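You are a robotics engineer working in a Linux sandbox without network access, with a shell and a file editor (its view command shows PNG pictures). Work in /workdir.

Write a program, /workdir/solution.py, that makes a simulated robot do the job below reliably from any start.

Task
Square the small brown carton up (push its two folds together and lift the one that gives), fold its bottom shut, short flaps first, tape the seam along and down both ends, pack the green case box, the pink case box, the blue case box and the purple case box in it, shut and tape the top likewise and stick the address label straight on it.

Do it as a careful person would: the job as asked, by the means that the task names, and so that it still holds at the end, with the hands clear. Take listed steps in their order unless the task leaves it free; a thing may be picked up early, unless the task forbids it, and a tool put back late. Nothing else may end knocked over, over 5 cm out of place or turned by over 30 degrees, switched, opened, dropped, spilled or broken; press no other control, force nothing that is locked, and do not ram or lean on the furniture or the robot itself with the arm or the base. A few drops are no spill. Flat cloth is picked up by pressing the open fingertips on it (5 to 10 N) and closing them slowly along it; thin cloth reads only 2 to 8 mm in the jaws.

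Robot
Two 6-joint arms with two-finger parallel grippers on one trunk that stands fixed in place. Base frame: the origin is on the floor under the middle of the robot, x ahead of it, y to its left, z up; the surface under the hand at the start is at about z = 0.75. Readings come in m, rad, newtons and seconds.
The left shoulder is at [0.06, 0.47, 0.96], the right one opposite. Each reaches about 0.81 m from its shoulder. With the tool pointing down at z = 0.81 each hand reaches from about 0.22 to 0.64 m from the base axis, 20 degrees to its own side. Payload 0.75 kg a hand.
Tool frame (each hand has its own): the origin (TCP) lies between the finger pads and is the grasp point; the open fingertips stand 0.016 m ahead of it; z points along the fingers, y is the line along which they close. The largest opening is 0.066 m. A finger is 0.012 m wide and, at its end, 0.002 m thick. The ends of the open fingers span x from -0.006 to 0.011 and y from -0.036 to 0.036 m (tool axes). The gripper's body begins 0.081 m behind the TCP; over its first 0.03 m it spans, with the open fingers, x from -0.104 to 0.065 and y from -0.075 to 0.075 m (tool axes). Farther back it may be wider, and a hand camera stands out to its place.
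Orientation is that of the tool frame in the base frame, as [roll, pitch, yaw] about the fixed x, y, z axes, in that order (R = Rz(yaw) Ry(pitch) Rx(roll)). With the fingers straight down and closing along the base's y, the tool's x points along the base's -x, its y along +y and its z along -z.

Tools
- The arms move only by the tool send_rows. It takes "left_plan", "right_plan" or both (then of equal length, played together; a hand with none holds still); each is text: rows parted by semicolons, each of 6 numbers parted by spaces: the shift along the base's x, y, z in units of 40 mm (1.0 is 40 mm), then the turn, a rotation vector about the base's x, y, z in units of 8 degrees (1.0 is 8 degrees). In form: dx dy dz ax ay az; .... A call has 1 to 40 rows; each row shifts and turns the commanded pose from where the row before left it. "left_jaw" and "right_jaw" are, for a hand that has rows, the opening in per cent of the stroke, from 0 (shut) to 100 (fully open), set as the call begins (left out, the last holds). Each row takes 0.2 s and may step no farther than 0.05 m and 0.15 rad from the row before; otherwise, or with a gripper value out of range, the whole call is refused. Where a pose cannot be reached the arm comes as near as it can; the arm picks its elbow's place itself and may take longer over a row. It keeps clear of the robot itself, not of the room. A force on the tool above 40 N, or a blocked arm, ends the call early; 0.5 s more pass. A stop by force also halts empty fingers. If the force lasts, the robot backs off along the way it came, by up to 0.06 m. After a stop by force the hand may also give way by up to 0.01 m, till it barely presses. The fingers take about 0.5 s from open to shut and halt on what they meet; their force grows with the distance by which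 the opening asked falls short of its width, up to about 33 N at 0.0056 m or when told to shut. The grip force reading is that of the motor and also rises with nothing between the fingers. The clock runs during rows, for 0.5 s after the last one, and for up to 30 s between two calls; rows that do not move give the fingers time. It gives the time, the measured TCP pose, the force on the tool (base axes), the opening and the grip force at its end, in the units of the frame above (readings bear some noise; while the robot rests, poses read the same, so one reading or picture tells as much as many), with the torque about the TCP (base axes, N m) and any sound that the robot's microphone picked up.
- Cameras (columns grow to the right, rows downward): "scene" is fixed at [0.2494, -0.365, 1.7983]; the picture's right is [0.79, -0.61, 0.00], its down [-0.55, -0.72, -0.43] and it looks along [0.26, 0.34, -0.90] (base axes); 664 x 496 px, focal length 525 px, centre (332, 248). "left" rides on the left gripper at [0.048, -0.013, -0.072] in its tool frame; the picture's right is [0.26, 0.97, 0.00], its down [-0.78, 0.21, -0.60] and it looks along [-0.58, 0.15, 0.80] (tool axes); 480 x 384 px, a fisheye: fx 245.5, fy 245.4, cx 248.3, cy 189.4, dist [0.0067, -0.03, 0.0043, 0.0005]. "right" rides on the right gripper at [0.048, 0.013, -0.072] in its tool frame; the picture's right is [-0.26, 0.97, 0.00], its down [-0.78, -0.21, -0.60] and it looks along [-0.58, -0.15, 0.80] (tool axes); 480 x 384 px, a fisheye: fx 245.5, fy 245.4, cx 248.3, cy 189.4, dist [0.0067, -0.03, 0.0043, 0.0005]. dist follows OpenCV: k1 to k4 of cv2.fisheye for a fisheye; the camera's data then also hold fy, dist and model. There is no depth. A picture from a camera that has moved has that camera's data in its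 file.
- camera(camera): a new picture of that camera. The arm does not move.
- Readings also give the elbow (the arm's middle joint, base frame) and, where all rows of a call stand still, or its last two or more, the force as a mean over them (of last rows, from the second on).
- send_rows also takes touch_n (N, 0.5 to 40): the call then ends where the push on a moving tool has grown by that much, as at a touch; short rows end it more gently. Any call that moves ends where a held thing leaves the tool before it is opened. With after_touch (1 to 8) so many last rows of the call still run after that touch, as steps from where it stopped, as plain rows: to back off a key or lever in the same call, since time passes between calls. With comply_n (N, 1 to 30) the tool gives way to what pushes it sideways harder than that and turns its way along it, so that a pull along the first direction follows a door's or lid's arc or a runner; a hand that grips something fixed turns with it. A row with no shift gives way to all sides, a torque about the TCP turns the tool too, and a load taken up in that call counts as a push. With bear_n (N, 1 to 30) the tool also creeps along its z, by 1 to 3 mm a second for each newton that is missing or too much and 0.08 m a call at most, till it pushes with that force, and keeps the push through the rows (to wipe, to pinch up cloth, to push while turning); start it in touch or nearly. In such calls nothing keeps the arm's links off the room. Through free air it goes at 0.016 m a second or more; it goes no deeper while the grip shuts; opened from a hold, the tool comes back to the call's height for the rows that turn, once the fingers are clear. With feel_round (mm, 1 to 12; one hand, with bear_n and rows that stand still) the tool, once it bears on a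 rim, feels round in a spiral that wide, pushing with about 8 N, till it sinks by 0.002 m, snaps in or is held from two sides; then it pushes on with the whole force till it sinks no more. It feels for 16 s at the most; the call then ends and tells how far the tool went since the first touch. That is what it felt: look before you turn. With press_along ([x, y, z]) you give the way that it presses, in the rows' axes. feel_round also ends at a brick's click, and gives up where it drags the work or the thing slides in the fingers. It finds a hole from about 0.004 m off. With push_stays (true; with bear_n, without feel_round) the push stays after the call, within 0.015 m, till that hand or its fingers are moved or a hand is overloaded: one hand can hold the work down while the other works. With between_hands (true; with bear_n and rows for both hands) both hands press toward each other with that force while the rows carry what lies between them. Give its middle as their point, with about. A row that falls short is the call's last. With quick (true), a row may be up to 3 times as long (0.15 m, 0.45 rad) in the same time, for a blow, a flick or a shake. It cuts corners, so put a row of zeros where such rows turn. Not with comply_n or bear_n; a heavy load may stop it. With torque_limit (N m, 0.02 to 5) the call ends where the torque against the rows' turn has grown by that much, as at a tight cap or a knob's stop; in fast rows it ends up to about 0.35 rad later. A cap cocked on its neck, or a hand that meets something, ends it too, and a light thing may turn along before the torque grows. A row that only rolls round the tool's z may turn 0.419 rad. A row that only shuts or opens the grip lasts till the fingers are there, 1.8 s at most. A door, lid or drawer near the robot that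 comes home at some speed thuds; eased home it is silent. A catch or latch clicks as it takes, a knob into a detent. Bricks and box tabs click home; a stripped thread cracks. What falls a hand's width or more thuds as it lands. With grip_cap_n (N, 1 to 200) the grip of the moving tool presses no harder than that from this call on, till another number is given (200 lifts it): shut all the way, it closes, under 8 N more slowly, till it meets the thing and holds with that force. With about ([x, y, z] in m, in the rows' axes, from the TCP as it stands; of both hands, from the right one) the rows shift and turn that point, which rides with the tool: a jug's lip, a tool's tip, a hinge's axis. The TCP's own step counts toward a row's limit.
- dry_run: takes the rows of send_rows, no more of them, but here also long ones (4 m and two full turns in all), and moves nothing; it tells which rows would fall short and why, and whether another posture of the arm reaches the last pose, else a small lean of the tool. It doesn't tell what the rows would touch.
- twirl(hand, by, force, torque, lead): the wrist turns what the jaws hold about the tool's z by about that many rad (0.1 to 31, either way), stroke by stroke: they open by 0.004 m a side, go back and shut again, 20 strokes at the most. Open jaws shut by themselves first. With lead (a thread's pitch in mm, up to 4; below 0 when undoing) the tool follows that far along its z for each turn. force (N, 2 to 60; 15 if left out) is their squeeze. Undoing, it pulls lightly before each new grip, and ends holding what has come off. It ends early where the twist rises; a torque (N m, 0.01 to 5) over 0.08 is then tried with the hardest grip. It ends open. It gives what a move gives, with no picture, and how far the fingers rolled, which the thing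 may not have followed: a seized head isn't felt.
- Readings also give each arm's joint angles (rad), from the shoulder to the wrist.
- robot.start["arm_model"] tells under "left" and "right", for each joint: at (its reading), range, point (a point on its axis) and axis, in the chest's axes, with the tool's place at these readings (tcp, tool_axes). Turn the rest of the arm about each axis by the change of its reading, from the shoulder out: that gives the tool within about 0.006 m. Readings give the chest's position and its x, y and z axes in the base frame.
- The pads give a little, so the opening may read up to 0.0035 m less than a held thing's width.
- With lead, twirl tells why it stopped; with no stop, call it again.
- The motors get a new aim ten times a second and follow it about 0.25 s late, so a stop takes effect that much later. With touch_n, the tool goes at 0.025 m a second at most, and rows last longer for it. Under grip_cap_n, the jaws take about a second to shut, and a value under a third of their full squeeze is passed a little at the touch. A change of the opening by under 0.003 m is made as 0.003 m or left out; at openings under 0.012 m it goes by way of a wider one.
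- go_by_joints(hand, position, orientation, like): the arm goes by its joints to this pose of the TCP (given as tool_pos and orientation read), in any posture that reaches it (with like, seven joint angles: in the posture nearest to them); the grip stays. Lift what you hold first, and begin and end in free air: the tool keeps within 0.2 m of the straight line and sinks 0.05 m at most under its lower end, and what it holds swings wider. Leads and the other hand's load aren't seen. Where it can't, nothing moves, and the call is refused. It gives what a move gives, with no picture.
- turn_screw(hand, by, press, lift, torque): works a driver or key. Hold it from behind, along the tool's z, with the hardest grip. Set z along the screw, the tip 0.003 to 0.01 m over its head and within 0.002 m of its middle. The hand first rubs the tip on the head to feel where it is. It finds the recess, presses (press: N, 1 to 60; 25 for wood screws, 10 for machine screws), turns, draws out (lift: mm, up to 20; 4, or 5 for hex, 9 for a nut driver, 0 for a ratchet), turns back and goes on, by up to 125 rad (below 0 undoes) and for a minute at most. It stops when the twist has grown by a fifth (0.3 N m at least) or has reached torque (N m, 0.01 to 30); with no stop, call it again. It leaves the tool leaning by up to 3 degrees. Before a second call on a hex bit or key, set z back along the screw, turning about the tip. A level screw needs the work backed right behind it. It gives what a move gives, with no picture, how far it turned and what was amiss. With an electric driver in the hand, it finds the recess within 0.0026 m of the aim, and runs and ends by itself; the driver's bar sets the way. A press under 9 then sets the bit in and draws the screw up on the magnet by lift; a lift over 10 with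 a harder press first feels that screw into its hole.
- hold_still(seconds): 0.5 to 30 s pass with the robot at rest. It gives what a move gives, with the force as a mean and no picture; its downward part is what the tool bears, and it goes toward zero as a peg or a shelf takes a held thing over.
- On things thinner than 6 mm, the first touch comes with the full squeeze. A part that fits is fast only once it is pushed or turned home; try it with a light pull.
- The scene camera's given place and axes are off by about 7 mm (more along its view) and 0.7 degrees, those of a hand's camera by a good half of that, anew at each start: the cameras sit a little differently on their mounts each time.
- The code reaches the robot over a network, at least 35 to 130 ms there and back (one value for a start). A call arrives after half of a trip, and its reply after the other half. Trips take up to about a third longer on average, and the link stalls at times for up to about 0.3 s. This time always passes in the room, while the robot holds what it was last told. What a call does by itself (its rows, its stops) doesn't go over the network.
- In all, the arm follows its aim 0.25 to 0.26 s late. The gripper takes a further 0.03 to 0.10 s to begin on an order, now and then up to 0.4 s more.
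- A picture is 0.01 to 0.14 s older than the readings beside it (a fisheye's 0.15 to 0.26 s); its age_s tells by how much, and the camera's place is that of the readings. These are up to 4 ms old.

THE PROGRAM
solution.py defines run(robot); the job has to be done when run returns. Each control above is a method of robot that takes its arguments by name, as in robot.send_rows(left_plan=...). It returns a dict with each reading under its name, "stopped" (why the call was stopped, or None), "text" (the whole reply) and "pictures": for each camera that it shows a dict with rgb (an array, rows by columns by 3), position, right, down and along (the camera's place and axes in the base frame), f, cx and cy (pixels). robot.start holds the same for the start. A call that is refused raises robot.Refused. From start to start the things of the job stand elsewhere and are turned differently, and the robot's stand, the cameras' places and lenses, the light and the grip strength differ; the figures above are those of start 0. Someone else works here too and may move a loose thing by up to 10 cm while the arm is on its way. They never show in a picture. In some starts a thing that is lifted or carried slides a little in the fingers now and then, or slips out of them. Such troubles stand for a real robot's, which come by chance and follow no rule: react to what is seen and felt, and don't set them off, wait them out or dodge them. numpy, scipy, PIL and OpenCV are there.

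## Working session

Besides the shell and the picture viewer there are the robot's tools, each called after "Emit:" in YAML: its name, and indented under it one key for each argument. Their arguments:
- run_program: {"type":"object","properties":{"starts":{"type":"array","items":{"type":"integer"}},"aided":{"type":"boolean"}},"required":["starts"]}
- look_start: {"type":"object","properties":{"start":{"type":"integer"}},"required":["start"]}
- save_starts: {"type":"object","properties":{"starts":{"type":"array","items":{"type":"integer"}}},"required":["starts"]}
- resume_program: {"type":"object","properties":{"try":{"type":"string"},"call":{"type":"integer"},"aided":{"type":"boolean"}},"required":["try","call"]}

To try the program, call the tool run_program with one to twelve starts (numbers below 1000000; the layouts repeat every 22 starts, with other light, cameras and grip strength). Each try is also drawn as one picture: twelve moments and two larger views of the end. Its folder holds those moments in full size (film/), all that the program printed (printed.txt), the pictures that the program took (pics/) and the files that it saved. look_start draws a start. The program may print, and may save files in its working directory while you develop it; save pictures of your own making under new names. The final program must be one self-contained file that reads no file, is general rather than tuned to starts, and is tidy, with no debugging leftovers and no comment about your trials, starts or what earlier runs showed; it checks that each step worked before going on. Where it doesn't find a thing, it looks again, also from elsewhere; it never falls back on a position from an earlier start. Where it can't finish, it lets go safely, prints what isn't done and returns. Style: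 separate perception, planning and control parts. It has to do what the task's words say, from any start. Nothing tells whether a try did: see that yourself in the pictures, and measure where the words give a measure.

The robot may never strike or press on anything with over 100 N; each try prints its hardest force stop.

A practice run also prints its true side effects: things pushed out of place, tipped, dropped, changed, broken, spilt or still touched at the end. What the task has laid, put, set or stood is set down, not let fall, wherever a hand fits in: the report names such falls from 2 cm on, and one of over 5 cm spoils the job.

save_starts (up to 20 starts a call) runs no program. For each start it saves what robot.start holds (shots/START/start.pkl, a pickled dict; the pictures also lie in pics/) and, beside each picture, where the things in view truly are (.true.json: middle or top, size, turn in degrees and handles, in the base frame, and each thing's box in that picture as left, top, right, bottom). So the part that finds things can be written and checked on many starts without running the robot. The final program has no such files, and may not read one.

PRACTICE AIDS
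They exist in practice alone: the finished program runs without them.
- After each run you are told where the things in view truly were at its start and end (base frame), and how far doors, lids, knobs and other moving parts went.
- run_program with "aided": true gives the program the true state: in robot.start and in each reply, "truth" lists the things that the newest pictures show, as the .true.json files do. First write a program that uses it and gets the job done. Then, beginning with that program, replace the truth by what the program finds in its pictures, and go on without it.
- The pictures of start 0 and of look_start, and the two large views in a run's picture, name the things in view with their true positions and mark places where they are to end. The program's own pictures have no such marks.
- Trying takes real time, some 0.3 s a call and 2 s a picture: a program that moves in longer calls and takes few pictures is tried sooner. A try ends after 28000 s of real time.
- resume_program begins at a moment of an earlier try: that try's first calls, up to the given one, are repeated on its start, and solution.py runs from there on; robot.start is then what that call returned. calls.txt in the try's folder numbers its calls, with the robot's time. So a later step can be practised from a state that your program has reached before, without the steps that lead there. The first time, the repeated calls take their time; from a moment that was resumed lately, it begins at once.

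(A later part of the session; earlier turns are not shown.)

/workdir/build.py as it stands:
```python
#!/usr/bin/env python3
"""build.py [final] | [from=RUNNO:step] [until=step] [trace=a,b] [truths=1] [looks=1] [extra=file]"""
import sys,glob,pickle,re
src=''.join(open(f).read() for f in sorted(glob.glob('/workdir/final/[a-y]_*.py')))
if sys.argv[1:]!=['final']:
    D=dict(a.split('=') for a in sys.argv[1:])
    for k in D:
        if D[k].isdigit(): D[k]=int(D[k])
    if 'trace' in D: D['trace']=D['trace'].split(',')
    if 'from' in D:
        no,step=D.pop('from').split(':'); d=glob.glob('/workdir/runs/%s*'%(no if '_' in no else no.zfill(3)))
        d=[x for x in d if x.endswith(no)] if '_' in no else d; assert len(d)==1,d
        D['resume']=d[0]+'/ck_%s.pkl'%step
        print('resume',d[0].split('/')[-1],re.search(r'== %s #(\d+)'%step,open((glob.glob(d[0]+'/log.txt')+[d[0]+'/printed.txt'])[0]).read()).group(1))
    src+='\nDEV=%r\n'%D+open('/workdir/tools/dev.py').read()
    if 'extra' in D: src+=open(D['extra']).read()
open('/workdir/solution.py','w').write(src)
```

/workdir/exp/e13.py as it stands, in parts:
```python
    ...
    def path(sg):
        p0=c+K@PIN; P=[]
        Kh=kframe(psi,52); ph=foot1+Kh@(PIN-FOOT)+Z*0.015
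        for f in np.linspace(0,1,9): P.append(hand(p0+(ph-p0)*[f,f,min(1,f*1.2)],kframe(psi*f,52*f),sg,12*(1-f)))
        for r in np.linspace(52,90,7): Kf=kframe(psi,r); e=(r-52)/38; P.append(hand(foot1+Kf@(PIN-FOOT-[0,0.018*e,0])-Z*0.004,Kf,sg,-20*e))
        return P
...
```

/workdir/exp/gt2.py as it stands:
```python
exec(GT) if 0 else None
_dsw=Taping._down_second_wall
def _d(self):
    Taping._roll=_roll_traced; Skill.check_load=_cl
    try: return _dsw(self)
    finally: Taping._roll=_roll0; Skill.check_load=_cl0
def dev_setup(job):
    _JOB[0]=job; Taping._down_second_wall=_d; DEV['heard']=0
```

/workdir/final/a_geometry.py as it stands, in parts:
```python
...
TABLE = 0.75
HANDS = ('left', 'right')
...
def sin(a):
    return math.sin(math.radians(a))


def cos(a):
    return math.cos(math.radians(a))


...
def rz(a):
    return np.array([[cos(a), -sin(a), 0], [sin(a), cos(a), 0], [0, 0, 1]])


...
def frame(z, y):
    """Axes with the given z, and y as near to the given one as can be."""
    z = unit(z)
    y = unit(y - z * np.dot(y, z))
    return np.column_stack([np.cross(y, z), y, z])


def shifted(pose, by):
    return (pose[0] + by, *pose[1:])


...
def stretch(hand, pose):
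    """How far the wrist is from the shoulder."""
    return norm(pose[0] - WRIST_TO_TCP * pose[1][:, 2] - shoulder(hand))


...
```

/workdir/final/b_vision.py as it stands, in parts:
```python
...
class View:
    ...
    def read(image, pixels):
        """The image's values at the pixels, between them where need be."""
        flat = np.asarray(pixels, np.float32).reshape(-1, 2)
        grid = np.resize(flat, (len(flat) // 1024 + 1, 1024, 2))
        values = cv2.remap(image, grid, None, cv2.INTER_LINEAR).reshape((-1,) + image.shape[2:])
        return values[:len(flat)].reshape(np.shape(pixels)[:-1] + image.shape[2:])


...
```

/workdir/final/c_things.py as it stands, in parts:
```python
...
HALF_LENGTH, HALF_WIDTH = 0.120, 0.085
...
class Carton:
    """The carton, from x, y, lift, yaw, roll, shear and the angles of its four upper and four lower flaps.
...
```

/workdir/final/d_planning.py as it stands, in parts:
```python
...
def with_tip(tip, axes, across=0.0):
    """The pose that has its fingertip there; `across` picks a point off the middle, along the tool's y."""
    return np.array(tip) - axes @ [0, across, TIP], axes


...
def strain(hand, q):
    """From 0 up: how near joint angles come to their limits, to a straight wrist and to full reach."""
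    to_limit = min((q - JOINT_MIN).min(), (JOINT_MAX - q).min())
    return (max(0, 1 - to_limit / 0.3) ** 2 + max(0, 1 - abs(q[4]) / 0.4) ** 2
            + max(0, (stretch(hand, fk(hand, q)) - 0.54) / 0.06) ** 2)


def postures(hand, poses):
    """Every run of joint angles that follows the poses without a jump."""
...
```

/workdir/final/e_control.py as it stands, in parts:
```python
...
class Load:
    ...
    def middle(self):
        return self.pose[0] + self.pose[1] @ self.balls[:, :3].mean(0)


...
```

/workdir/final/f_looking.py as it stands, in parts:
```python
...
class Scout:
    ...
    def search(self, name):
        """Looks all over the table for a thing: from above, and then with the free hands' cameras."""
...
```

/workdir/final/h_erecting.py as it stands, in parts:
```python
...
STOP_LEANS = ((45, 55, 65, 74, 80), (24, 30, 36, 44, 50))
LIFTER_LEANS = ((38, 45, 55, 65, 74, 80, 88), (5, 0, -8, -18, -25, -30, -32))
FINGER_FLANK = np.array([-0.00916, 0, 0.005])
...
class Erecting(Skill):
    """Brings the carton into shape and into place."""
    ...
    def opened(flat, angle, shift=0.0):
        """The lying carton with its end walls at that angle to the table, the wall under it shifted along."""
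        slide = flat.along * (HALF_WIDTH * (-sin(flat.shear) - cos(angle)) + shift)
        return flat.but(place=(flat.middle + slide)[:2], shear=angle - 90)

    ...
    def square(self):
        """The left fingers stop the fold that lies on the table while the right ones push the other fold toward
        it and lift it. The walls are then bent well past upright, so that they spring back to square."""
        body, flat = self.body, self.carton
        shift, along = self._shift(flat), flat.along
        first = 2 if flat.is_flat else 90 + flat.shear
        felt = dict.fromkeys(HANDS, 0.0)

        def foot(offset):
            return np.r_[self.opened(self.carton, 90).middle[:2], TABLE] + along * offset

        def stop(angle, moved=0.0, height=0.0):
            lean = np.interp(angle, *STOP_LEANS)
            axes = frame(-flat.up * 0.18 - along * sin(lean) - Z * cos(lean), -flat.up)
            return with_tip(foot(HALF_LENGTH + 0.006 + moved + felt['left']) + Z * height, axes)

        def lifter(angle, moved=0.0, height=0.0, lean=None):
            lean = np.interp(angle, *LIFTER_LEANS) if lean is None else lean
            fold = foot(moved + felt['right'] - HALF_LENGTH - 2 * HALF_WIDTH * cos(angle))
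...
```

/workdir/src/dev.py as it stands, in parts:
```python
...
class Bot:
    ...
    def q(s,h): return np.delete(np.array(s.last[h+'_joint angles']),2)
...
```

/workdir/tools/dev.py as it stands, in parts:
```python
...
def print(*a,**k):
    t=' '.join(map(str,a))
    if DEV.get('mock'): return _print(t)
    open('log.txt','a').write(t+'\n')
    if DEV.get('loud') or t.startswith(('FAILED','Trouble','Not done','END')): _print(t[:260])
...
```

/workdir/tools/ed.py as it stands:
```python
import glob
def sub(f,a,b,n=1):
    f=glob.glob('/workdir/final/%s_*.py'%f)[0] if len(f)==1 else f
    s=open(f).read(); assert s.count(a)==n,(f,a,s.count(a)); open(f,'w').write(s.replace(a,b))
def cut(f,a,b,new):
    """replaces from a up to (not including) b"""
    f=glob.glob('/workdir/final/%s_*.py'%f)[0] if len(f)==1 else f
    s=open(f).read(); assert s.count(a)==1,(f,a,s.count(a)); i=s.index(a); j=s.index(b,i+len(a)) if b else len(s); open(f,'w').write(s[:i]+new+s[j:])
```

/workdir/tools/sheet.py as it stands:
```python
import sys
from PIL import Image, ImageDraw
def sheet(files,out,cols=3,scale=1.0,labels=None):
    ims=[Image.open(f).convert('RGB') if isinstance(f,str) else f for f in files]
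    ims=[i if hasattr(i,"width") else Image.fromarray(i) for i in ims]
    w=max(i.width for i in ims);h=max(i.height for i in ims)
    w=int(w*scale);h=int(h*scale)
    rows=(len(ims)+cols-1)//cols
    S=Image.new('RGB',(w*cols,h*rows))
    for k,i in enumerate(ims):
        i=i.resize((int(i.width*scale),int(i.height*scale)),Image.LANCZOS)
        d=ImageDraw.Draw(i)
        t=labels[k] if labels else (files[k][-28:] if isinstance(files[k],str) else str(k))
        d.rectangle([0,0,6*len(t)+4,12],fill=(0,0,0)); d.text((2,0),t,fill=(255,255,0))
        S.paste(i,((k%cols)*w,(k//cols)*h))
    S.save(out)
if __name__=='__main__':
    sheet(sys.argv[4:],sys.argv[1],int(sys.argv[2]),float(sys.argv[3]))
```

```bash
cd /workdir; sed -n 1,12p runs/125_start101/log.txt | cut -c1-150; grep -n "def drag" -A42 final/g_boxes.py; grep -h -B1 "^== square #" runs/1{10,12,25}_*/log.txt >/dev/null; python3 - <<'E'
import glob,re
for f in sorted(glob.glob('/workdir/runs/1[12][025]_*/log.txt')):
    L=open(f).read().split('\n'); k=[i for i,l in enumerate(L) if l.startswith('== square #')]
    if not k: continue
    e=[l for l in L[:k[0]] if 'est' in l and 'sh -88' in l]; print(f.split('/')[-2][9:],re.search(r'\[ *(\d+) +(-?\d+).*yaw (\S+)',e[-1]).groups(),end='; ')
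E
```

```text
    est [ 441 -157  756] yaw 15.7 roll -90 sh -88.0 up [0 0 0 0]
== survey #39 t54
    est [ 441 -156  756] yaw 15.6 roll -90 sh -88.0 up [0 0 0 0]
== clear_blue #57 t78
    est [ 441 -157  756] yaw 15.6 roll -90 sh -88.0 up [0 0 0 0]
== clear_green #73 t103
    est [ 441 -157  756] yaw 15.6 roll -90 sh -88.0 up [0 0 0 0]
== clear_pink #88 t127
    est [ 425 -156  756] yaw 14.6 roll -90 sh -88.0 up [0 0 0 0]
== flat #98 t148
    est [ 425 -156  756] yaw 14.6 roll -90 sh -88.0 up [0 0 0 0]
== clear_purple #107 t168
127:    def drag(self, hand, name, spot, goal, force, opening):
128-        """Presses the fingertips on a spot of a thing's top and slides it to the goal (x, y, yaw). They grip the
129-        better, the steeper they stand."""
130-        now = self.world[name]
131-        middle, swing = np.r_[now[:2], 0], goal[2] - now[3]
132-
133-        def make(bearing, pitch, roll, push=0):
134-            axes = pointing(rz(bearing) @ X, pitch, roll)
135-            path = [with_tip(middle + share * np.r_[goal[:2] - now[:2], 0] + rz(share * swing) @ (spot - middle),
136-                             rz(share * swing) @ axes) for share in (0, 0.5, 1)]
137-            way = np.r_[unit(goal[:2] - now[:2]) * 0.3, -1]
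138-            on = [(*shifted(pose, Z * (0.004 + 0.005 * cos(pitch))), push * (way if k else -Z))
139-                  for k, pose in enumerate(path)]
140-            return [shifted(path[0], Z * 0.04), shifted(path[0], Z * 0.015), *on, shifted(path[-1], Z * 0.04)]
141-
142-        options = [((90 - pitch) / 15, bearing, pitch, roll) for bearing in range(-90, 91, 15)
143-                   for pitch in (88, 78, 68, 60, 53, 46) for roll in (0, 180)]
144-        arguments = self.body.approach(hand, make, options, opening, without=[name])
145-        poses = make(*arguments, force)
146-        self.body.move(**{hand: poses[1]})
147-        self.body.settle(hand)
148-        self.body.move(0.03, **{hand: poses[2]}, rest=0.4)
149-        self.body.move(0.04, 15, **{hand: poses[3:5]}, rest=0.4)
150-        here = self.arms[hand].pose
151-        self.body.move(0.04, **{hand: [(*here, -0.5 * force * Z), shifted(here, Z * 0.05)]})
152-        now[[0, 1, 3]] = goal
153-        return now
154-
155-
156-class Boxes(Skill):
157-    """Picks boxes up and sets them down."""
158-
159-    def __init__(self, body, scout):
160-        super().__init__(body, scout)
161-        self.packed, self.origins, self.awkward = set(), {}, set()
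162-        self.slots, self.tidy = [(-1, -1), (-1, 1), (1, -1), (1, 1)], True
163-
164-    def _to_box(self, colour, lean, flip, skew):
165-        grip = compose(rigid_pose(self.world[colour]), box_grip(lean, flip, skew))
166-        return [backed(grip, 0.03, 0.025), backed(grip, 0.005, 0.022), grip, shifted(grip, Z * 0.06)]
167-
168-    @staticmethod
169-    def _to_place(held, numbers):
47 ('426', '-158', '-1.3'); 59 ('425', '-127', '4.4'); 60 ('425', '-222', '-0.8'); 61 ('422', '-186', '-0.8'); 62 ('416', '-134', '1.0'); 63 ('407', '-225', '0.4'); 64 ('425', '-251', '4.7'); 65 ('426', '-131', '-0.9'); 66 ('427', '-159', '-6.4'); 67 ('425', '-189', '-0.3'); 68 ('392', '-163', '-13.5'); 70 ('393', '-234', '3.0'); 71 ('411', '-139', '-0.5'); 74 ('429', '-128', '-10.3'); 76 ('426', '-159', '-5.3'); 86 ('426', '-251', '4.5'); 100 ('412', '-136', '-12.0'); 101 ('423', '-157', '14.6'); 102 ('417', '-156', '3.8'); 89 ('426', '-159', '-0.6'); 90 ('429', '-129', '-9.0'); 91 ('423', '-156', '-1.4'); 94 ('431', '-130', '-3.4'); 95 ('424', '-96', '-6.1'); 97 ('415', '-137', '-3.0'); 99 ('410', '-160', '5.7'); 
```

```bash
cd /workdir; sed -n 1,209p final/d_planning.py
```

```text
# ======================================================================================
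# Planning: hand poses, and ways that keep clear of the room
# ======================================================================================

TIP = 0.016
WIDE = 0.066
# How far the wrist may be from the shoulder: at work, and where a run of poses begins.
REACH, FREE_REACH = 0.588, 0.596
FURNITURE = Shape.joined([Shape.block((-0.13, 0, 0.73), (0.60, 1.6, 0.20)),
                          Shape.block((-0.35, 0, 1.3), (0.2, 0.2, 1.0)),
                          Shape.block((0.90, -0.2, 0.88), (0.24, 1.0, 0.27))])
GUN_BALLS = np.array([[*GUN_ROLL + rz(a) @ X * 0.03, 0.033] for a in range(0, 360, 60)]
                     + [[x, 0.034, 0, 0.018] for x in np.arange(-0.28, -0.16, 0.025)]
                     + [[x, y, z, 0.014] for x, y in ((0, 0), (-0.012, 0.02), (-0.04, 0.015)) for z in (-0.015, 0.015)])


class NoRoom(Trouble):
    """No way was found for a move."""


def box_balls(width):
    off = (box_size(width)[1:] - BOX[2]) * [0.7, 0.5]
    return np.array([[x, *side * off, 0.022] for x in (-0.033, 0, 0.033) for side in (-1, 1)])


def hand_balls(hand, opening):
    """The hand as balls (x, y, z, radius) in the tool's frame."""
    balls = [(x, y, -0.085, 0.016) for x in (-0.01, 0.01) for y in np.linspace(-0.06, 0.06, 7)]
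    balls += [(0, 0, z, 0.036) for z in (-0.125, -0.16, -0.20)]
    balls += [(0.047, -0.013 * SIDE[hand], -0.083, 0.019), (-0.05, 0, -0.118, 0.02)]
    balls += [(-0.085, y, -0.122, 0.026) for y in (-0.008, 0.008)]
    for back in (0.002, 0.011, 0.022, 0.035, 0.050, 0.068):
        radius = 0.001 + 0.19 * back
        balls += [(x * (0.006 + 0.285 * back - radius), y * (opening / 2 + radius), TIP - back, radius)
                  for x in (-1, 1) for y in (-1, 1)]
    return np.array(balls)


def hand_gap(hand, pose, shape, opening, behind=0.01):
    """How near the hand, from so far behind its grasp point on, comes to a shape."""
    balls = hand_balls(hand, opening)
    balls = placed_balls(balls[balls[:, 2] < -behind], pose)
    return (shape.distance(balls[:, :3]) - balls[:, 3]).min()


def placed_balls(balls, pose):
    return np.column_stack([pose[0] + balls[:, :3] @ pose[1].T, balls[:, 3]])


def arm_balls(hand, q, balls):
    """The hand's balls at these joint angles, and seven more along the forearm and the upper arm."""
    pose, points, _ = chain(hand, q)
    base, elbow, wrist = points[1:4]
    links = [[*elbow + (wrist - elbow) * share, 0.032] for share in (0.82, 0.62, 0.42, 0.2)]
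    links += [[*base + (elbow - base) * share, 0.05] for share in (1.0, 0.7, 0.4)]
    return np.vstack([placed_balls(balls, pose), links])


def gaps(balls, others):
    """How far each ball is from the nearest of the others."""
    return (cdist(balls[:, :3], others[:, :3]) - others[:, 3]).min(1) - balls[:, 3]


class Room:
    """What an arm, with these balls for its hand and load, has to keep clear of. `wall` is the least y that is free.
    `top` is the direction in the tool's frame of the load's upper side, which may not be turned down."""

    def __init__(self, hand, balls, shapes, wall, other_arm=None, top=None):
        self.hand, self.balls, self.wall, self.other_arm, self.top = hand, balls, wall, other_arm, top
        self.shape = Shape.joined([FURNITURE, *shapes])

    def clearance(self, q):
        if self.top is not None and fk(self.hand, q)[1][2] @ self.top < -0.2:
            return -1.0
        balls = arm_balls(self.hand, q, self.balls)
        least = (self.shape.distance(balls[:, :3]) - balls[:, 3]).min()
        outer = balls[:len(self.balls)][np.hypot(self.balls[:, 0], self.balls[:, 1]) > 0.045]
        least = min(least, gaps(outer, balls[-7:]).min() + 0.015,
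                    (balls[:, 1:3] - balls[:, 3:] - [self.wall, TABLE]).min())
        if self.other_arm is not None:
            least = min(least, gaps(balls, self.other_arm).min() - 0.008)
        return least


def clear_options(hand, make, options, shapes, opening, least=0.004, behind=0.01):
    """Those options at whose poses the hand keeps clear of the shapes, one for each pose; tight ones cost more."""
    kept = []
    for cost, *arguments in options:
        gap = min(hand_gap(hand, pose[:2], shape, opening, behind) for pose, shape in zip(make(*arguments), shapes))
        if gap >= least:
            kept.append((cost + max(0, 1 - (gap - least) / 0.01), *arguments))
    return kept


def with_tip(tip, axes, across=0.0):
    """The pose that has its fingertip there; `across` picks a point off the middle, along the tool's y."""
    return np.array(tip) - axes @ [0, across, TIP], axes


def tip_of(pose):
    return pose[0] + pose[1][:, 2] * TIP


def pointing(way, pitch, roll=0):
    """Axes of a hand that points along a level direction, pitched down; unrolled, its jaws close level."""
    return frame(way * cos(pitch) - Z * sin(pitch), np.cross(Z, way)) @ rz(roll)


def between(a, b, share):
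    return a[0] + (b[0] - a[0]) * share, turn(rotvec(b[1] @ a[1].T) * share) @ a[1]


def nearest(hand, pose, q):
    """The joint angles for a pose that lie nearest to q, or None."""
    return min(ik(hand, pose[:2]), key=lambda found: np.abs(found - q).sum(), default=None)


def strain(hand, q):
    """From 0 up: how near joint angles come to their limits, to a straight wrist and to full reach."""
    to_limit = min((q - JOINT_MIN).min(), (JOINT_MAX - q).min())
    return (max(0, 1 - to_limit / 0.3) ** 2 + max(0, 1 - abs(q[4]) / 0.4) ** 2
            + max(0, (stretch(hand, fk(hand, q)) - 0.54) / 0.06) ** 2)


def postures(hand, poses):
    """Every run of joint angles that follows the poses without a jump."""
    dense = [poses[0][:2]]
    for a, b in zip(poses, poses[1:]):
        count = math.ceil(max(norm(b[0] - a[0]) / 0.04, norm(rotvec(b[1] @ a[1].T)) / 0.25, 1e-3))
        dense += [between(a, b, (k + 1) / count) for k in range(count)]
    if stretch(hand, dense[0]) > FREE_REACH or any(stretch(hand, pose) > REACH for pose in dense[1:]):
        return
    for first in ik(hand, dense[0]):
        run = [first]
        for pose in dense[1:]:
            q = nearest(hand, pose, run[-1])
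            if q is None or np.abs(q - run[-1]).max() > 0.9:
                break
            run.append(q)
        else:
            yield run


def choose(room, make, options, now, least=0.004, roomy=0.02, laziness=0.06):
    """Each option is a cost and the arguments from which `make` makes poses. Gives the arguments of the
    best one that the arm can follow in the clear, the joint angles with which it begins, and its whole cost."""
    hand = room.hand
    runs = [(cost + 2 * max(strain(hand, q) for q in run) + laziness * np.abs(run[0] - now).sum(), run, arguments)
            for cost, *arguments in options for run in postures(hand, make(*arguments))]
    best, result = np.inf, None
    for cost, run, arguments in sorted(runs, key=lambda r: r[0]):
        if cost >= best:
            break
        clearance = min(room.clearance(q) for q in run)
        cost += 2 * max(0, 1 - (clearance - least) / roomy) ** 2
        if clearance >= least and cost < best:
            best, result = cost, (arguments, run[0], cost)
    if result is None:
        raise NoRoom(f'the {hand} hand has no room for the next move')
    return result


def free_way(room, start, goal, margin=0.025):
    """Joint angles to pass on the way from start to goal. Near either end less than the margin will do."""
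    hand, rng = room.hand, np.random.default_rng(0)
    ends = [(fk(hand, q), min(margin, room.clearance(q))) for q in (start, goal)]

    def clear(a, b):
        count = math.ceil(max((np.abs(b - a) * [6, 6, 5, 2, 2, 1.5]).max() / 0.2, 1))
        for q in np.linspace(a, b, count + 1)[rng.permutation(count + 1)]:
            at = fk(hand, q)[0]
            if room.clearance(q) < min([margin] + [c + 0.2 * norm(at - pose[0]) for pose, c in ends]) - 0.002:
                return False
        return True

    stops = [start, goal]
    for (pose, _), q in zip(ends, (start, goal)):
        for back, up in ((0, 0.025), (0, 0.07), (0.06, 0), (0.05, 0.14), (0.12, 0.04)):
            stops.append(nearest(hand, shifted(pose, Z * up - pose[1][:, 2] * back), q))
    stops = stops[:2] + [q for q in stops[2:] if q is not None and stretch(hand, fk(hand, q)) < REACH]
    for extra in (0, 25, 60):
        for _ in range(extra):
            q = start + (goal - start) * rng.random() + rng.normal(size=6) * [0.35, 0.35, 0.35, 0.3, 0.4, 0.3]
            q = np.clip(q - [0, 0.25, 0.1, 0, 0, 0], JOINT_MIN + 0.1, JOINT_MAX - 0.1)
            if room.clearance(q) > margin and stretch(hand, fk(hand, q)) < 0.58:
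                stops.append(q)
        length = cdist(stops, stops, 'minkowski', w=[4, 4, 3, 1, 1, 0.4])
        queue, done = [(length[0, 1], 0.0, (0,))], set()
        while queue:
            _, gone, way = heapq.heappop(queue)
            if way[-1] in done or (len(way) > 1 and not clear(stops[way[-2]], stops[way[-1]])):
                continue
            if way[-1] == 1:
                return [stops[i] for i in way[1:]]
            done.add(way[-1])
            for i in set(range(len(stops))) - done:
                further = gone + length[way[-1], i] + 0.1
                heapq.heappush(queue, (further + length[i, 1], further, way + (i,)))
    raise NoRoom(f'the {hand} arm finds no free way')


def looking(hand, target, distance, bearing, elevation, roll=0):
    """The pose from which the hand's camera sees the target clear of the fingers, from that bearing."""
    sight = unit([-0.33, 0.09 * SIDE[hand], 0.94])
    towards = pointing(-rz(bearing) @ X, elevation, roll)
    axes = towards @ frame(sight, Y).T
    return target - towards[:, 2] * distance - axes @ [0.048, -0.013 * SIDE[hand], -0.072], axes
```

```bash
cd /workdir; cat > /tmp/sq.py <<'E'
exec(open('/workdir/tools/F.py').read())
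def paths(flat,tilt=0.18,swing=0):
    along=flat.along; O=Erecting.opened(flat,90); shift=min(0.0,-0.14-O.middle[1])
    foot=lambda o:np.r_[O.middle[:2],TABLE]+along*o
    def stop(angle,moved=0,height=0):
        lean=np.interp(angle,*STOP_LEANS); axes=rz(swing)@frame(-flat.up*tilt-along*sin(lean)-Z*cos(lean),-flat.up)
        return with_tip(foot(HALF_LENGTH+0.006+moved)+Z*height,axes)
    def lifter(angle,moved=0,height=0,lean=None):
        lean=np.interp(angle,*LIFTER_LEANS) if lean is None else lean
        fold=foot(moved-HALF_LENGTH-2*HALF_WIDTH*cos(angle)); axes=frame(along*sin(lean)-Z*cos(lean)-flat.up*np.interp(angle,(25,90),(0,.25)),flat.up)
        return fold+Z*(0.005+2*HALF_WIDTH*sin(angle)+height)-axes@FINGER_FLANK,axes
    A=[(2,0),(20,0),(38,0),(45,.45),(55,1),(65,1),(74,1),(80,1),(88,1)]
    away=stop(90,shift+.03,.015)
    return {'left':[stop(2,.008,.05)]+[stop(a,shift*s) for a,s in A]+[away,shifted(away,along*.09+Z*.05)],'right':[lifter(2,-.008,.05)]+[lifter(a,shift*s) for a,s in A]+[lifter(a,shift,-.004) for a in (105,120,137)]}
if __name__=='__main__':
  for x in (.39,.425):
    for y in (-.24,-.19,-.155,-.125,-.095):
      o='x%.3f y%.3f '%(x,y)
      for yaw in (-18,-12,-6,0,6,10,14,18):
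        P=paths(Carton([x,y,0,yaw,-90,-88]+[0]*8)); s=''
        for h in HANDS:
            st=max(stretch(h,p) for p in P[h]); s+='%3.0f%s'%(st*1e3,'' if any(True for _ in postures(h,P[h])) else '!')+'/'
        o+=' %-10s'%s[:-1]
      print(o)
E
python3 /tmp/sq.py
```

```text
x0.390 y-0.240  567/549    543/537    522/523    506/509    493!/493   488!/482   484/471    483!/459  
x0.390 y-0.190  537/559    515/547    495/534    478/521    465!/508   459!/500   454/491    452!/482  
x0.390 y-0.155  528/555    509/543    492/532    478/521    467!/510   461!/503   456/496    453!/489  
x0.390 y-0.125  520/550    504/540    490/531    478/521    468!/512   463!/506   459/500    456/495   
x0.390 y-0.095  513/546    499/537    488/529    478/521    470!/514   466!/509   462/505    460/501   
x0.425 y-0.240  591!/571   566/558    545/544    527/529    513!/513   506!/501   501/490    499/478   
x0.425 y-0.190  563/581    539/568    518/554    500/541    486!/527   478!/518   473!/509   469/500   
x0.425 y-0.155  553/575    533/564    515/552    500/541    488!/530   481!/522   475!/515   471/507   
x0.425 y-0.125  545/571    528/560    513/550    500/541    489!/531   483!/525   479!/519   475/513   
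x0.425 y-0.095  537/566    523/557    511/549    500/541    491/533    486!/529   482!/524   479/520   
```

```bash
cd /workdir; cat > /tmp/sq2.py <<'E'
src=open('/tmp/sq.py').read().split("if __name__")[0]; exec(src)
for x,y in ((.39,-.155),(.425,-.24),(.425,-.155),(.425,-.1)):
  for tilt,swing in ((.18,0),(.3,0),(.42,0),(.18,-10),(.18,10),(.05,0),(-.1,0)):
    o='x%.3f y%.3f t%.2f s%3d '%(x,y,tilt,swing)
    for yaw in (-18,-12,-6,0,4,8,12,16,20):
        P=paths(Carton([x,y,0,yaw,-90,-88]+[0]*8),tilt,swing)['left']; R=list(postures('left',P))
        if R: r=min(R,key=lambda r:max(strain('left',q) for q in r)); o+=' %4.1f/%2.0f'%(max(strain('left',q) for q in r),np.degrees(min(abs(q[4]) for q in r)))
        else: o+='    -   '
    print(o)
E
python3 /tmp/sq2.py
```

```text
x0.390 y-0.155 t0.18 s  0   0.0/37  0.0/30  0.0/23  0.1/16    -       -       -     0.7/ 4    -   
x0.390 y-0.155 t0.30 s  0   0.0/27  0.0/20  0.2/13    -       -     0.8/ 2    -       -     0.1/14
x0.390 y-0.155 t0.42 s  0   0.0/18  0.2/12    -       -       -       -     0.2/14  0.0/18  0.0/22
x0.390 y-0.155 t0.18 s-10   0.1/46  0.0/38  0.0/31  0.0/25  0.0/20  0.1/16    -       -       -   
x0.390 y-0.155 t0.18 s 10   0.0/29  0.0/21  0.1/15    -       -     0.6/ 5    -       -       -   
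x0.390 y-0.155 t0.05 s  0   0.1/49  0.0/41  0.0/34  0.0/27  0.0/22  0.0/18    -       -       -   
x0.390 y-0.155 t-0.10 s  0   0.9/63  0.2/54  0.0/46  0.0/38  0.0/34  0.0/29  0.0/25  0.0/21  0.1/17
x0.425 y-0.240 t0.18 s  0     -     0.4/37  0.0/28  0.0/20  0.1/15    -       -     0.6/ 6    -   
x0.425 y-0.240 t0.30 s  0   0.5/37  0.1/27  0.0/19    -       -     0.6/ 6    -       -       -   
x0.425 y-0.240 t0.42 s  0   0.1/26  0.1/18    -     0.7/ 4    -       -       -     0.0/18  0.0/22
x0.425 y-0.240 t0.18 s-10     -     0.7/48  0.1/38  0.0/29  0.0/24  0.0/19  0.1/14    -       -   
x0.425 y-0.240 t0.18 s 10   0.9/36  0.2/26  0.0/18    -       -     0.7/ 4    -       -       -   
x0.425 y-0.240 t0.05 s  0     -       -     0.3/39  0.0/30  0.0/25  0.0/20  0.1/15    -       -   
x0.425 y-0.240 t-0.10 s  0     -       -       -     0.3/42  0.1/37  0.0/31  0.0/26  0.0/21  0.1/16
x0.425 y-0.155 t0.18 s  0   0.1/43  0.0/35  0.0/27  0.0/20  0.1/16    -       -     0.5/ 6  0.5/ 7
x0.425 y-0.155 t0.30 s  0   0.0/32  0.0/25  0.1/17    -       -     0.6/ 4  0.6/ 5    -       -   
x0.425 y-0.155 t0.42 s  0   0.0/23  0.1/15    -       -       -       -       -     0.1/15  0.0/20
x0.425 y-0.155 t0.18 s-10   0.6/51  0.1/43  0.0/36  0.0/29  0.0/24  0.0/20  0.1/15    -       -   
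x0.425 y-0.155 t0.18 s 10   0.0/33  0.0/25  0.0/18    -       -     0.5/ 6  0.5/ 6    -       -   
x0.425 y-0.155 t0.05 s  0   0.8/55  0.1/46  0.0/38  0.0/30  0.0/26  0.0/21  0.1/17    -       -   
x0.425 y-0.155 t-0.10 s  0     -     1.1/59  0.3/50  0.0/42  0.0/37  0.0/32  0.0/28  0.0/23  0.0/19
x0.425 y-0.100 t0.18 s  0   0.0/40  0.0/33  0.0/27  0.0/20  0.1/17    -       -     0.5/ 7  0.5/ 6
x0.425 y-0.100 t0.30 s  0   0.0/30  0.0/23  0.1/17    -       -     0.6/ 5  0.6/ 5    -       -   
x0.425 y-0.100 t0.42 s  0   0.0/20  0.1/14    -       -       -       -       -       -     0.0/18
x0.425 y-0.100 t0.18 s-10   0.3/48  0.1/40  0.0/34  0.0/27  0.0/23  0.0/19  0.1/15    -       -   
x0.425 y-0.100 t0.18 s 10   0.0/31  0.0/24  0.1/18    -       -     0.6/ 6  0.6/ 5    -       -   
x0.425 y-0.100 t0.05 s  0   0.3/52  0.0/44  0.0/37  0.0/30  0.0/26  0.0/22  0.1/18    -       -   
x0.425 y-0.100 t-0.10 s  0     -     0.7/57  0.2/50  0.0/42  0.0/38  0.0/33  0.0/29  0.0/25  0.0/21
```

```bash
cd /workdir; python3 - <<'E'
import sys; sys.path.insert(0,'tools')
from ed import *
sub('h','''        felt = dict.fromkeys(HANDS, 0.0)

''','''        felt = dict.fromkeys(HANDS, 0.0)
        # Tilted so, the left wrist neither comes straight nor has to reach too far.
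        tilt = np.interp(flat.yaw, (-18, -12, 0, 20), (0.3, 0.18, 0.18, -0.16))

''')
sub('h',"frame(-flat.up * 0.18 - along","frame(-flat.up * tilt - along")
E
cat > /tmp/sq3.py <<'E'
src=open('/tmp/sq.py').read().split("if __name__")[0]; exec(src)
for x in (.385,.41,.44):
 for y in (-.26,-.21,-.155,-.1):
    o='x%.3f y%.3f '%(x,y)
    for yaw in (-20,-16,-12,-6,0,4,8,12,16,20):
        P=paths(Carton([x,y,0,yaw,-90,-88]+[0]*8),np.interp(yaw, (-18, -12, 0, 20), (0.3, 0.18, 0.18, -0.16)))['left']; R=list(postures('left',P))
        if R: r=min(R,key=lambda r:max(strain('left',q) for q in r)); o+=' %4.1f/%2.0f'%(max(strain('left',q) for q in r),np.degrees(min(abs(q[4]) for q in r)))
        else: o+='    -   '
    print(o)
E
python3 /tmp/sq3.py; ./build.py from=125_start101:clear_purple3 until=stand
```

```text
x0.385 y-0.260   0.4/35  0.2/32  0.1/32  0.0/24  0.1/16  0.1/16  0.1/16  0.1/17  0.1/17  0.1/17
x0.385 y-0.210   0.0/32  0.0/30  0.0/31  0.0/23  0.1/16  0.1/16  0.1/17  0.0/18  0.0/18  0.0/19
x0.385 y-0.155   0.0/29  0.0/28  0.0/29  0.0/22  0.1/16  0.1/17  0.0/18  0.0/19  0.0/20  0.0/21
x0.385 y-0.100   0.0/27  0.0/26  0.0/28  0.0/22  0.1/16  0.1/17  0.0/19  0.0/20  0.0/21  0.0/22
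x0.410 y-0.260   1.1/38  0.6/35  0.5/35  0.1/26  0.0/18  0.0/18  0.0/18  0.0/18  0.0/19  0.0/19
x0.410 y-0.210   0.1/36  0.0/33  0.0/34  0.0/26  0.0/19  0.0/19  0.0/20  0.0/20  0.0/21  0.0/21
x0.410 y-0.155   0.0/33  0.0/31  0.0/33  0.0/25  0.0/19  0.0/20  0.0/20  0.0/21  0.0/22  0.0/22
x0.410 y-0.100   0.0/30  0.0/29  0.0/31  0.0/25  0.0/19  0.0/20  0.0/21  0.0/22  0.0/23  0.0/24
x0.440 y-0.260     -       -       -     0.4/30  0.1/21  0.0/21  0.0/21  0.0/21  0.0/21  0.0/21
x0.440 y-0.210   0.5/41  0.3/38  0.2/38  0.0/30  0.0/22  0.0/22  0.0/22  0.0/22  0.0/23  0.0/23
x0.440 y-0.155   0.2/37  0.1/35  0.0/37  0.0/29  0.0/22  0.0/22  0.0/23  0.0/23  0.0/24  0.0/24
x0.440 y-0.100   0.1/34  0.0/33  0.0/35  0.0/28  0.0/22  0.0/23  0.0/23  0.0/24  0.0/25  0.0/26
resume 125_start101 143
```

Emit:
resume_program:
  try: "125_start101"
  call: 143

```text
start 101: the program ran to its end; ended at 321 s after 36 calls; force stops 0; side effects: none; picture: runs/127_start101/film.png
truly, at the start (base frame, m): green case box middle [0.511, 0.143, 0.769], turned -108.0 degrees; small brown carton inside top [0.374, -0.094, 0.838], turned -75.0 degrees; pink case box middle [0.373, 0.13, 0.769], turned -22.0 degrees; blue case box middle [0.533, 0.284, 0.769], turned -180.0 degrees; purple case box middle [0.701, -0.221, 0.769], turned -95.0 degrees; address label middle [0.65, 0.098, 0.825], turned -105.0 degrees; small brown carton left bottom flap middle [0.321, -0.072, 0.759], turned to 0.0 degrees (shut 90.0, open 0.0); small brown carton front bottom flap middle [0.327, -0.107, 0.752], turned to 0.0 degrees (shut 90.0, open 0.0); small brown carton left wall middle [0.408, -0.048, 0.759], turned to 2.0 degrees (shut 90.0, open 0.0); small brown carton back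 bottom flap middle [0.371, -0.271, 0.762], turned to 0.0 degrees (shut 90.0, open 0.0); small brown carton back wall middle [0.462, -0.246, 0.762], turned to 178.0 degrees (shut 90.0, open 0.0); small brown carton left top flap middle [0.495, -0.025, 0.759], turned to 0.0 degrees (shut 90.0, open 0.0); small brown carton front top flap middle [0.508, -0.058, 0.752], turned to 0.0 degrees (shut 90.0, open 0.0); small brown carton back top flap middle [0.552, -0.222, 0.762], turned to 0.0 degrees (shut 90.0, open 0.0)
truly, at the end (base frame, m): small brown carton middle [0.326, -0.107, 0.886], turned -95.0 degrees; green case box middle [0.408, 0.434, 0.769], turned 174.0 degrees; small brown carton inside top [0.412, -0.114, 0.931], turned -95.0 degrees; pink case box middle [0.479, 0.554, 0.769], turned 12.0 degrees; blue case box middle [0.546, 0.431, 0.769], turned 175.0 degrees; purple case box middle [0.337, 0.554, 0.769], turned 17.0 degrees; address label middle [0.65, 0.098, 0.825], turned -105.0 degrees; small brown carton right bottom flap middle [0.402, -0.236, 0.976], turned to -0.0 degrees (shut 90.0, open 0.0); small brown carton right wall middle [0.402, -0.236, 0.886], turned to 89.3 degrees (shut 90.0, open 0.0); small brown carton front bottom flap middle [0.326, -0.107, 0.98], turned to 0.1 degrees (shut 90.0, open 0.0)
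truly, parts that move: small brown carton left bottom flap turns from 90 (shut) to 0 (open) degrees: 0 at the start, 0 to 0 on the way, 0 at the end; small brown carton front bottom flap turns from 90 (shut) to 0 (open) degrees: 0 at the start, 0 to 0.1 on the way, 0.1 at the end; small brown carton left wall turns from 90 (shut) to 0 (open) degrees: 2 at the start, 2 to 135 on the way, 89.3 at the end; small brown carton back bottom flap turns from 90 (shut) to 0 (open) degrees: 0 at the start, -3.9 to 0 on the way, -0 at the end; small brown carton back wall turns from 90 (shut) to 0 (open) degrees: 178 at the start, 45 to 178 on the way, 90.7 at the end; small brown carton left top flap turns from 90 (shut) to 0 (open) degrees: 0 at the start, 0 to 0.2 on the way, 0.2 at the end; small brown carton front top flap turns from 90 (shut) to 0 (open) degrees: 0 at the start, 0 to 0 on the way, 0 at the end; small brown carton back top flap turns from 90 (shut) to 0 (open) degrees: 0 at the start, 0 to 0 on the way, 0 at the end
```

```bash
cd /workdir; cat runs/127_start101/log.txt | cut -c1-170; grep -n -A30 "slide_to_bottom_tape #" runs/125_start101/log.txt | cut -c1-190 | grep -v heard | head -30;  grep -n -A14 "slide_to_top_tape #" runs/125_start101/log.txt | cut -c1-190
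```

```text
    est [ 422 -145  840] yaw 14.6 roll -90 sh 2.5 up [ 0 -1  0  0]
== square #165 t286
    est [ 412 -110  886] yaw -3.9 roll 0 sh -1.0 up [0 0 0 0]
== stand #179 t319
46:== slide_to_bottom_tape #359 t690
47-   #361 look right gun!
48-   at #372 _check_gun:2428 < take_gun:2420
49-   #372  |L tip 350 -1 1078 e(0 -2 2) F(-1 3 0) g65.9 |R tip 517 -524 905 e(3 1 1) F(6 0 -10) g21.6
50-    est [ 431 -160  886] yaw 56.9 roll 0 sh -2.4 up [89 52 88 53]
51-Trouble at "gun": the tape gun has slid in the fingers
52-== gun #373 t716
53-    est [ 431 -160  886] yaw 56.9 roll 0 sh -2.6 up [89 52 88 52]
54-== recover3 #388 t747
55-    est [ 431 -160  886] yaw 57.0 roll 0 sh -2.6 up [89 52 88 52]
56-== gun_back #399 t766
57-    est [ 431 -160  886] yaw 57.0 roll 0 sh -2.6 up [89 52 88 52]
58-== gun2 #411 t788
71-    est [ 430 -162  886] yaw 57.3 roll 0 sh -2.6 up [90 90 90 91]
72-== bottom_tape #475 t885
73-    est [ 430 -162  886] yaw 57.3 roll 0 sh -2.6 up [90 90 90 90]
74-== gun_back2 #491 t918
75-   tape scene top 1.0
76-   tape left 0 0.06
116:== slide_to_top_tape #818 t1553
117-  #827 STOP stopped in row 8 (right hand): the held thing left the tool; the commanded pose is now the
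118-   at #827 _send:1305 < move:1333 < take_gun:2419
119-   #827  |L tip 355 -3 997 e(0 -3 2) F(0 0 -2) g65.9 |R tip 493 -519 822 e(0 0 0) F(1 0 -1) g0.0
120-    est [ 436 -160  804] yaw 54.7 roll 0 sh 1.4 up [89 51 88 54]
121-Trouble at "gun": stopped in row 8 (right hand): the held thing left the tool; the commanded pose is now the measured one
122-== gun3 #828 t1570
123-    est [ 436 -160  804] yaw 54.8 roll 0 sh 1.2 up [87 51 89 54]
124-== recover5 #848 t1615
125-    est [ 436 -160  804] yaw 54.9 roll 0 sh 1.2 up [87 51 89 54]
126-== gun4 #860 t1637
127-  #879 heard rip
128-  #880 heard rip
129-  #882 heard rip
130-  #887 heard rip
```

```bash
cd /workdir; cp /tmp/gt2.py exp/gt2.py; ./build.py from=125_start99:gun2 until=top_tape extra=exp/gt2.py
```

```text
resume 125_start99 678
```

Emit:
resume_program:
  try: "125_start99"
  call: 678
  aided: true

```text
start 99: the program ran to its end; ended at 1450 s after 126 calls; force stops 0; side effects: order gun is still touched; picture: runs/128_start99/film.png
truly, at the start (base frame, m): small brown carton middle [0.437, -0.079, 0.752], turned -72.0 degrees; green case box middle [0.424, 0.128, 0.769], turned 76.0 degrees; small brown carton inside top [0.394, -0.092, 0.838], turned -72.0 degrees; pink case box middle [0.428, 0.249, 0.769], turned 7.0 degrees; blue case box middle [0.56, 0.272, 0.769], turned -70.0 degrees; purple case box middle [0.692, -0.267, 0.769], turned 123.0 degrees; address label middle [0.609, 0.129, 0.825], turned -113.0 degrees; small brown carton left bottom flap middle [0.341, -0.072, 0.759], turned to 0.0 degrees (shut 90.0, open 0.0); small brown carton front bottom flap middle [0.348, -0.107, 0.752], turned to 0.0 degrees (shut 90.0, open 0.0); small brown carton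 left wall middle [0.426, -0.045, 0.759], turned to 2.0 degrees (shut 90.0, open 0.0); small brown carton back bottom flap middle [0.399, -0.269, 0.762], turned to 0.0 degrees (shut 90.0, open 0.0); small brown carton back wall middle [0.488, -0.241, 0.762], turned to 178.0 degrees (shut 90.0, open 0.0); small brown carton left top flap middle [0.512, -0.018, 0.759], turned to 0.0 degrees (shut 90.0, open 0.0); small brown carton front top flap middle [0.526, -0.05, 0.752], turned to 0.0 degrees (shut 90.0, open 0.0); label feeder middle [0.633, 0.119, 0.787], turned -113.0 degrees; small brown carton back top flap middle [0.578, -0.212, 0.762], turned to 0.0 degrees (shut 90.0, open 0.0)
truly, at the end (base frame, m): small brown carton middle [0.482, -0.083, 0.802], turned -35.0 degrees; address label middle [0.609, 0.129, 0.825], turned -113.0 degrees; red tape gun middle [0.153, 0.043, 1.024], turned -32.0 degrees; small brown carton left wall middle [0.335, -0.087, 0.802], turned to 87.8 degrees (shut 90.0, open 0.0); small brown carton left top flap middle [0.371, -0.11, 0.849], turned to 90.0 degrees (shut 90.0, open 0.0); small brown carton left bottom flap middle [0.371, -0.11, 0.755], turned to 89.7 degrees (shut 90.0, open 0.0); small brown carton front top flap middle [0.457, -0.119, 0.853], turned to 90.3 degrees (shut 90.0, open 0.0); small brown carton back top flap middle [0.412, -0.194, 0.853], turned to 90.1 degrees (shut 90.0, open 0.0)
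truly, parts that move: small brown carton left bottom flap turns from 90 (shut) to 0 (open) degrees: 0 at the start, 0 to 137.5 on the way, 89.7 at the end; small brown carton front bottom flap turns from 90 (shut) to 0 (open) degrees: 0 at the start, 0 to 90.3 on the way, 90 at the end; small brown carton left wall turns from 90 (shut) to 0 (open) degrees: 2 at the start, 2 to 135 on the way, 87.8 at the end; small brown carton back bottom flap turns from 90 (shut) to 0 (open) degrees: 0 at the start, -3 to 90.3 on the way, 90 at the end; small brown carton back wall turns from 90 (shut) to 0 (open) degrees: 178 at the start, 45 to 178 on the way, 92.2 at the end; small brown carton left top flap turns from 90 (shut) to 0 (open) degrees: 0 at the start, 0 to 124.4 on the way, 90 at the end; small brown carton front top flap turns from 90 (shut) to 0 (open) degrees: 0 at the start, -0.6 to 90.3 on the way, 90.3 at the end; small brown carton back top flap turns from 90 (shut) to 0 (open) degrees: 0 at the start, 0 to 90.3 on the way, 90.1 at the end
```

```bash
cd /workdir; cat runs/128_start99/log.txt | cut -c1-150
```

```text
#716 (130 12 20 0 5) kin 135 1 -9 > a143 n6 h-21 al24 roll1 |C 435 -156 y56 
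#718 (147 12 15 0 1) kin 147 1 5 > a153 n6 h-5 al19 roll1 |C 435 -156 y56 
#720 (157 0 12 0 0) kin 155 -2 -2 > a161 n3 h-11 al15 roll1 |C 435 -156 y56 
#722 (157 -14 10 0 0) kin 156 -1 -14 > a163 n4 h-26 al14 roll1 |C 435 -156 y56 
  fit None True [ 3. -6. -2.] [-0.4  1.1 -2.1]
  fit scene True [-4. -1. 10.] [-0.  -2.9 -0.4]
#728 (151 -20 10 0 0) kin 151 -0 -21 > a154 n-4 h-25 al11 roll1 |C 435 -155 y56 
#730 (143 -20 10 0 0) kin 144 -1 -23 > a146 n-4 h-26 al11 roll1 |C 435 -155 y56 
#732 (135 -20 10 -3 0) kin 133 -1 -23 > a136 n-3 h-27 al12 roll1 |C 435 -155 y56 
#734 (135 -20 10 -8 1) kin 133 -1 -23 > a135 n-2 h-26 al11 roll1 |C 435 -155 y56 
#736 (135 -30 11 -8 1) kin 133 -0 -26 > a137 n-4 h-30 al12 roll-0 |C 435 -155 y56 
#738 (135 -40 14 -8 1) kin 133 -0 -26 > a137 n-4 h-30 al12 roll-0 |C 435 -155 y56 
#740 (135 -50 16 -8 1) kin 132 6 -52 > a135 n4 h-55 al18 roll1 |C 435 -155 y56 
#742 (135 -57 17 -8 1) kin 133 3 -56 > a136 n0 h-61 al19 roll2 |C 435 -155 y56 
#744 (147 -50 16 0 0) kin 153 -1 -52 > a157 n-6 h-55 al19 roll0 |C 435 -155 y56 
#746 (157 -14 10 0 0) kin 163 -1 -18 > a166 n-3 h-22 al13 roll1 |C 435 -155 y56 
  fit None True [ 2. -0. -9.] [-0.2  2.5 -0.1]
  fit scene True [-3. -0.  8.] [-0.  -2.4 -0.2]
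#752 (151 -20 10 0 0) kin 156 9 -24 > a158 n7 h-26 al11 roll1 |C 435 -155 y56 
#756 (143 -20 10 0 0) kin 145 5 -19 > a146 n1 h-22 al10 roll0 |C 435 -155 y56 
#758 (135 -20 10 -3 0) kin 133 5 -20 > a136 n2 h-25 al11 roll0 |C 435 -155 y56 
#760 (135 -20 10 -9 1) kin 133 5 -21 > a136 n2 h-25 al11 roll0 |C 435 -155 y56 
#762 (135 -30 11 -9 1) kin 133 6 -23 > a135 n3 h-26 al11 roll0 |C 435 -155 y56 
#764 (135 -40 14 -9 1) kin 133 11 -39 > a135 n9 h-43 al15 roll0 |C 435 -155 y56 
#766 (135 -50 16 -9 1) kin 133 12 -50 > a136 n9 h-53 al18 roll1 |C 435 -155 y56 
#768 (135 -57 17 -9 1) kin 133 10 -55 > a136 n8 h-59 al19 roll1 |C 435 -155 y56 
#770 (147 -50 16 0 0) kin 156 5 -50 > a159 n1 h-54 al19 roll-0 |C 435 -155 y56 
#772 (157 -14 10 0 0) kin 165 5 -15 > a168 n2 h-17 al12 roll-0 |C 435 -155 y56 
  fit None True [ 2.  0. -8.] [-0.1  2.5  0.1]
  fit scene True [-3. -1.  9.] [ 0.2 -2.6 -0.3]
#778 (151 -20 10 0 0) kin 159 -2 -20 > a161 n-5 h-22 al11 roll-0 |C 435 -155 y56 
#782 (143 -20 10 0 0) kin 150 -4 -20 > a152 n-7 h-22 al10 roll0 |C 435 -155 y56 
#784 (135 -20 10 -3 0) kin 138 -5 -20 > a139 n-7 h-22 al10 roll-0 |C 435 -155 y56 
#786 (135 -20 10 -10 2) kin 137 -4 -21 > a139 n-8 h-23 al10 roll-0 |C 435 -155 y56 
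#788 (135 -30 11 -10 2) kin 134 -10 -27 > a136 n-11 h-30 al12 roll1 |C 435 -155 y56 
#790 (135 -40 14 -10 2) kin 134 -8 -38 > a136 n-12 h-40 al15 roll-0 |C 435 -155 y56 
#792 (135 -50 16 -10 2) kin 134 -6 -47 > a136 n-10 h-50 al17 roll0 |C 435 -155 y56 
#794 (135 -57 17 -10 2) kin 134 -6 -53 > a135 n-9 h-55 al18 roll-0 |C 435 -155 y56 
#796 (147 -50 16 0 0) kin 157 -9 -46 > a160 n-12 h-48 al18 roll-1 |C 435 -155 y56 
    est [ 432 -161  804] yaw 54.8 roll 0 sh 1.9 up [90 90 90 89]
    tru [ 434 -156  802] yaw 55.2 t [ 0. -0.  1.] th [87.8] bot 90 ? ? ? top 90 90 ? 90
== top_tape #804 t1450
```

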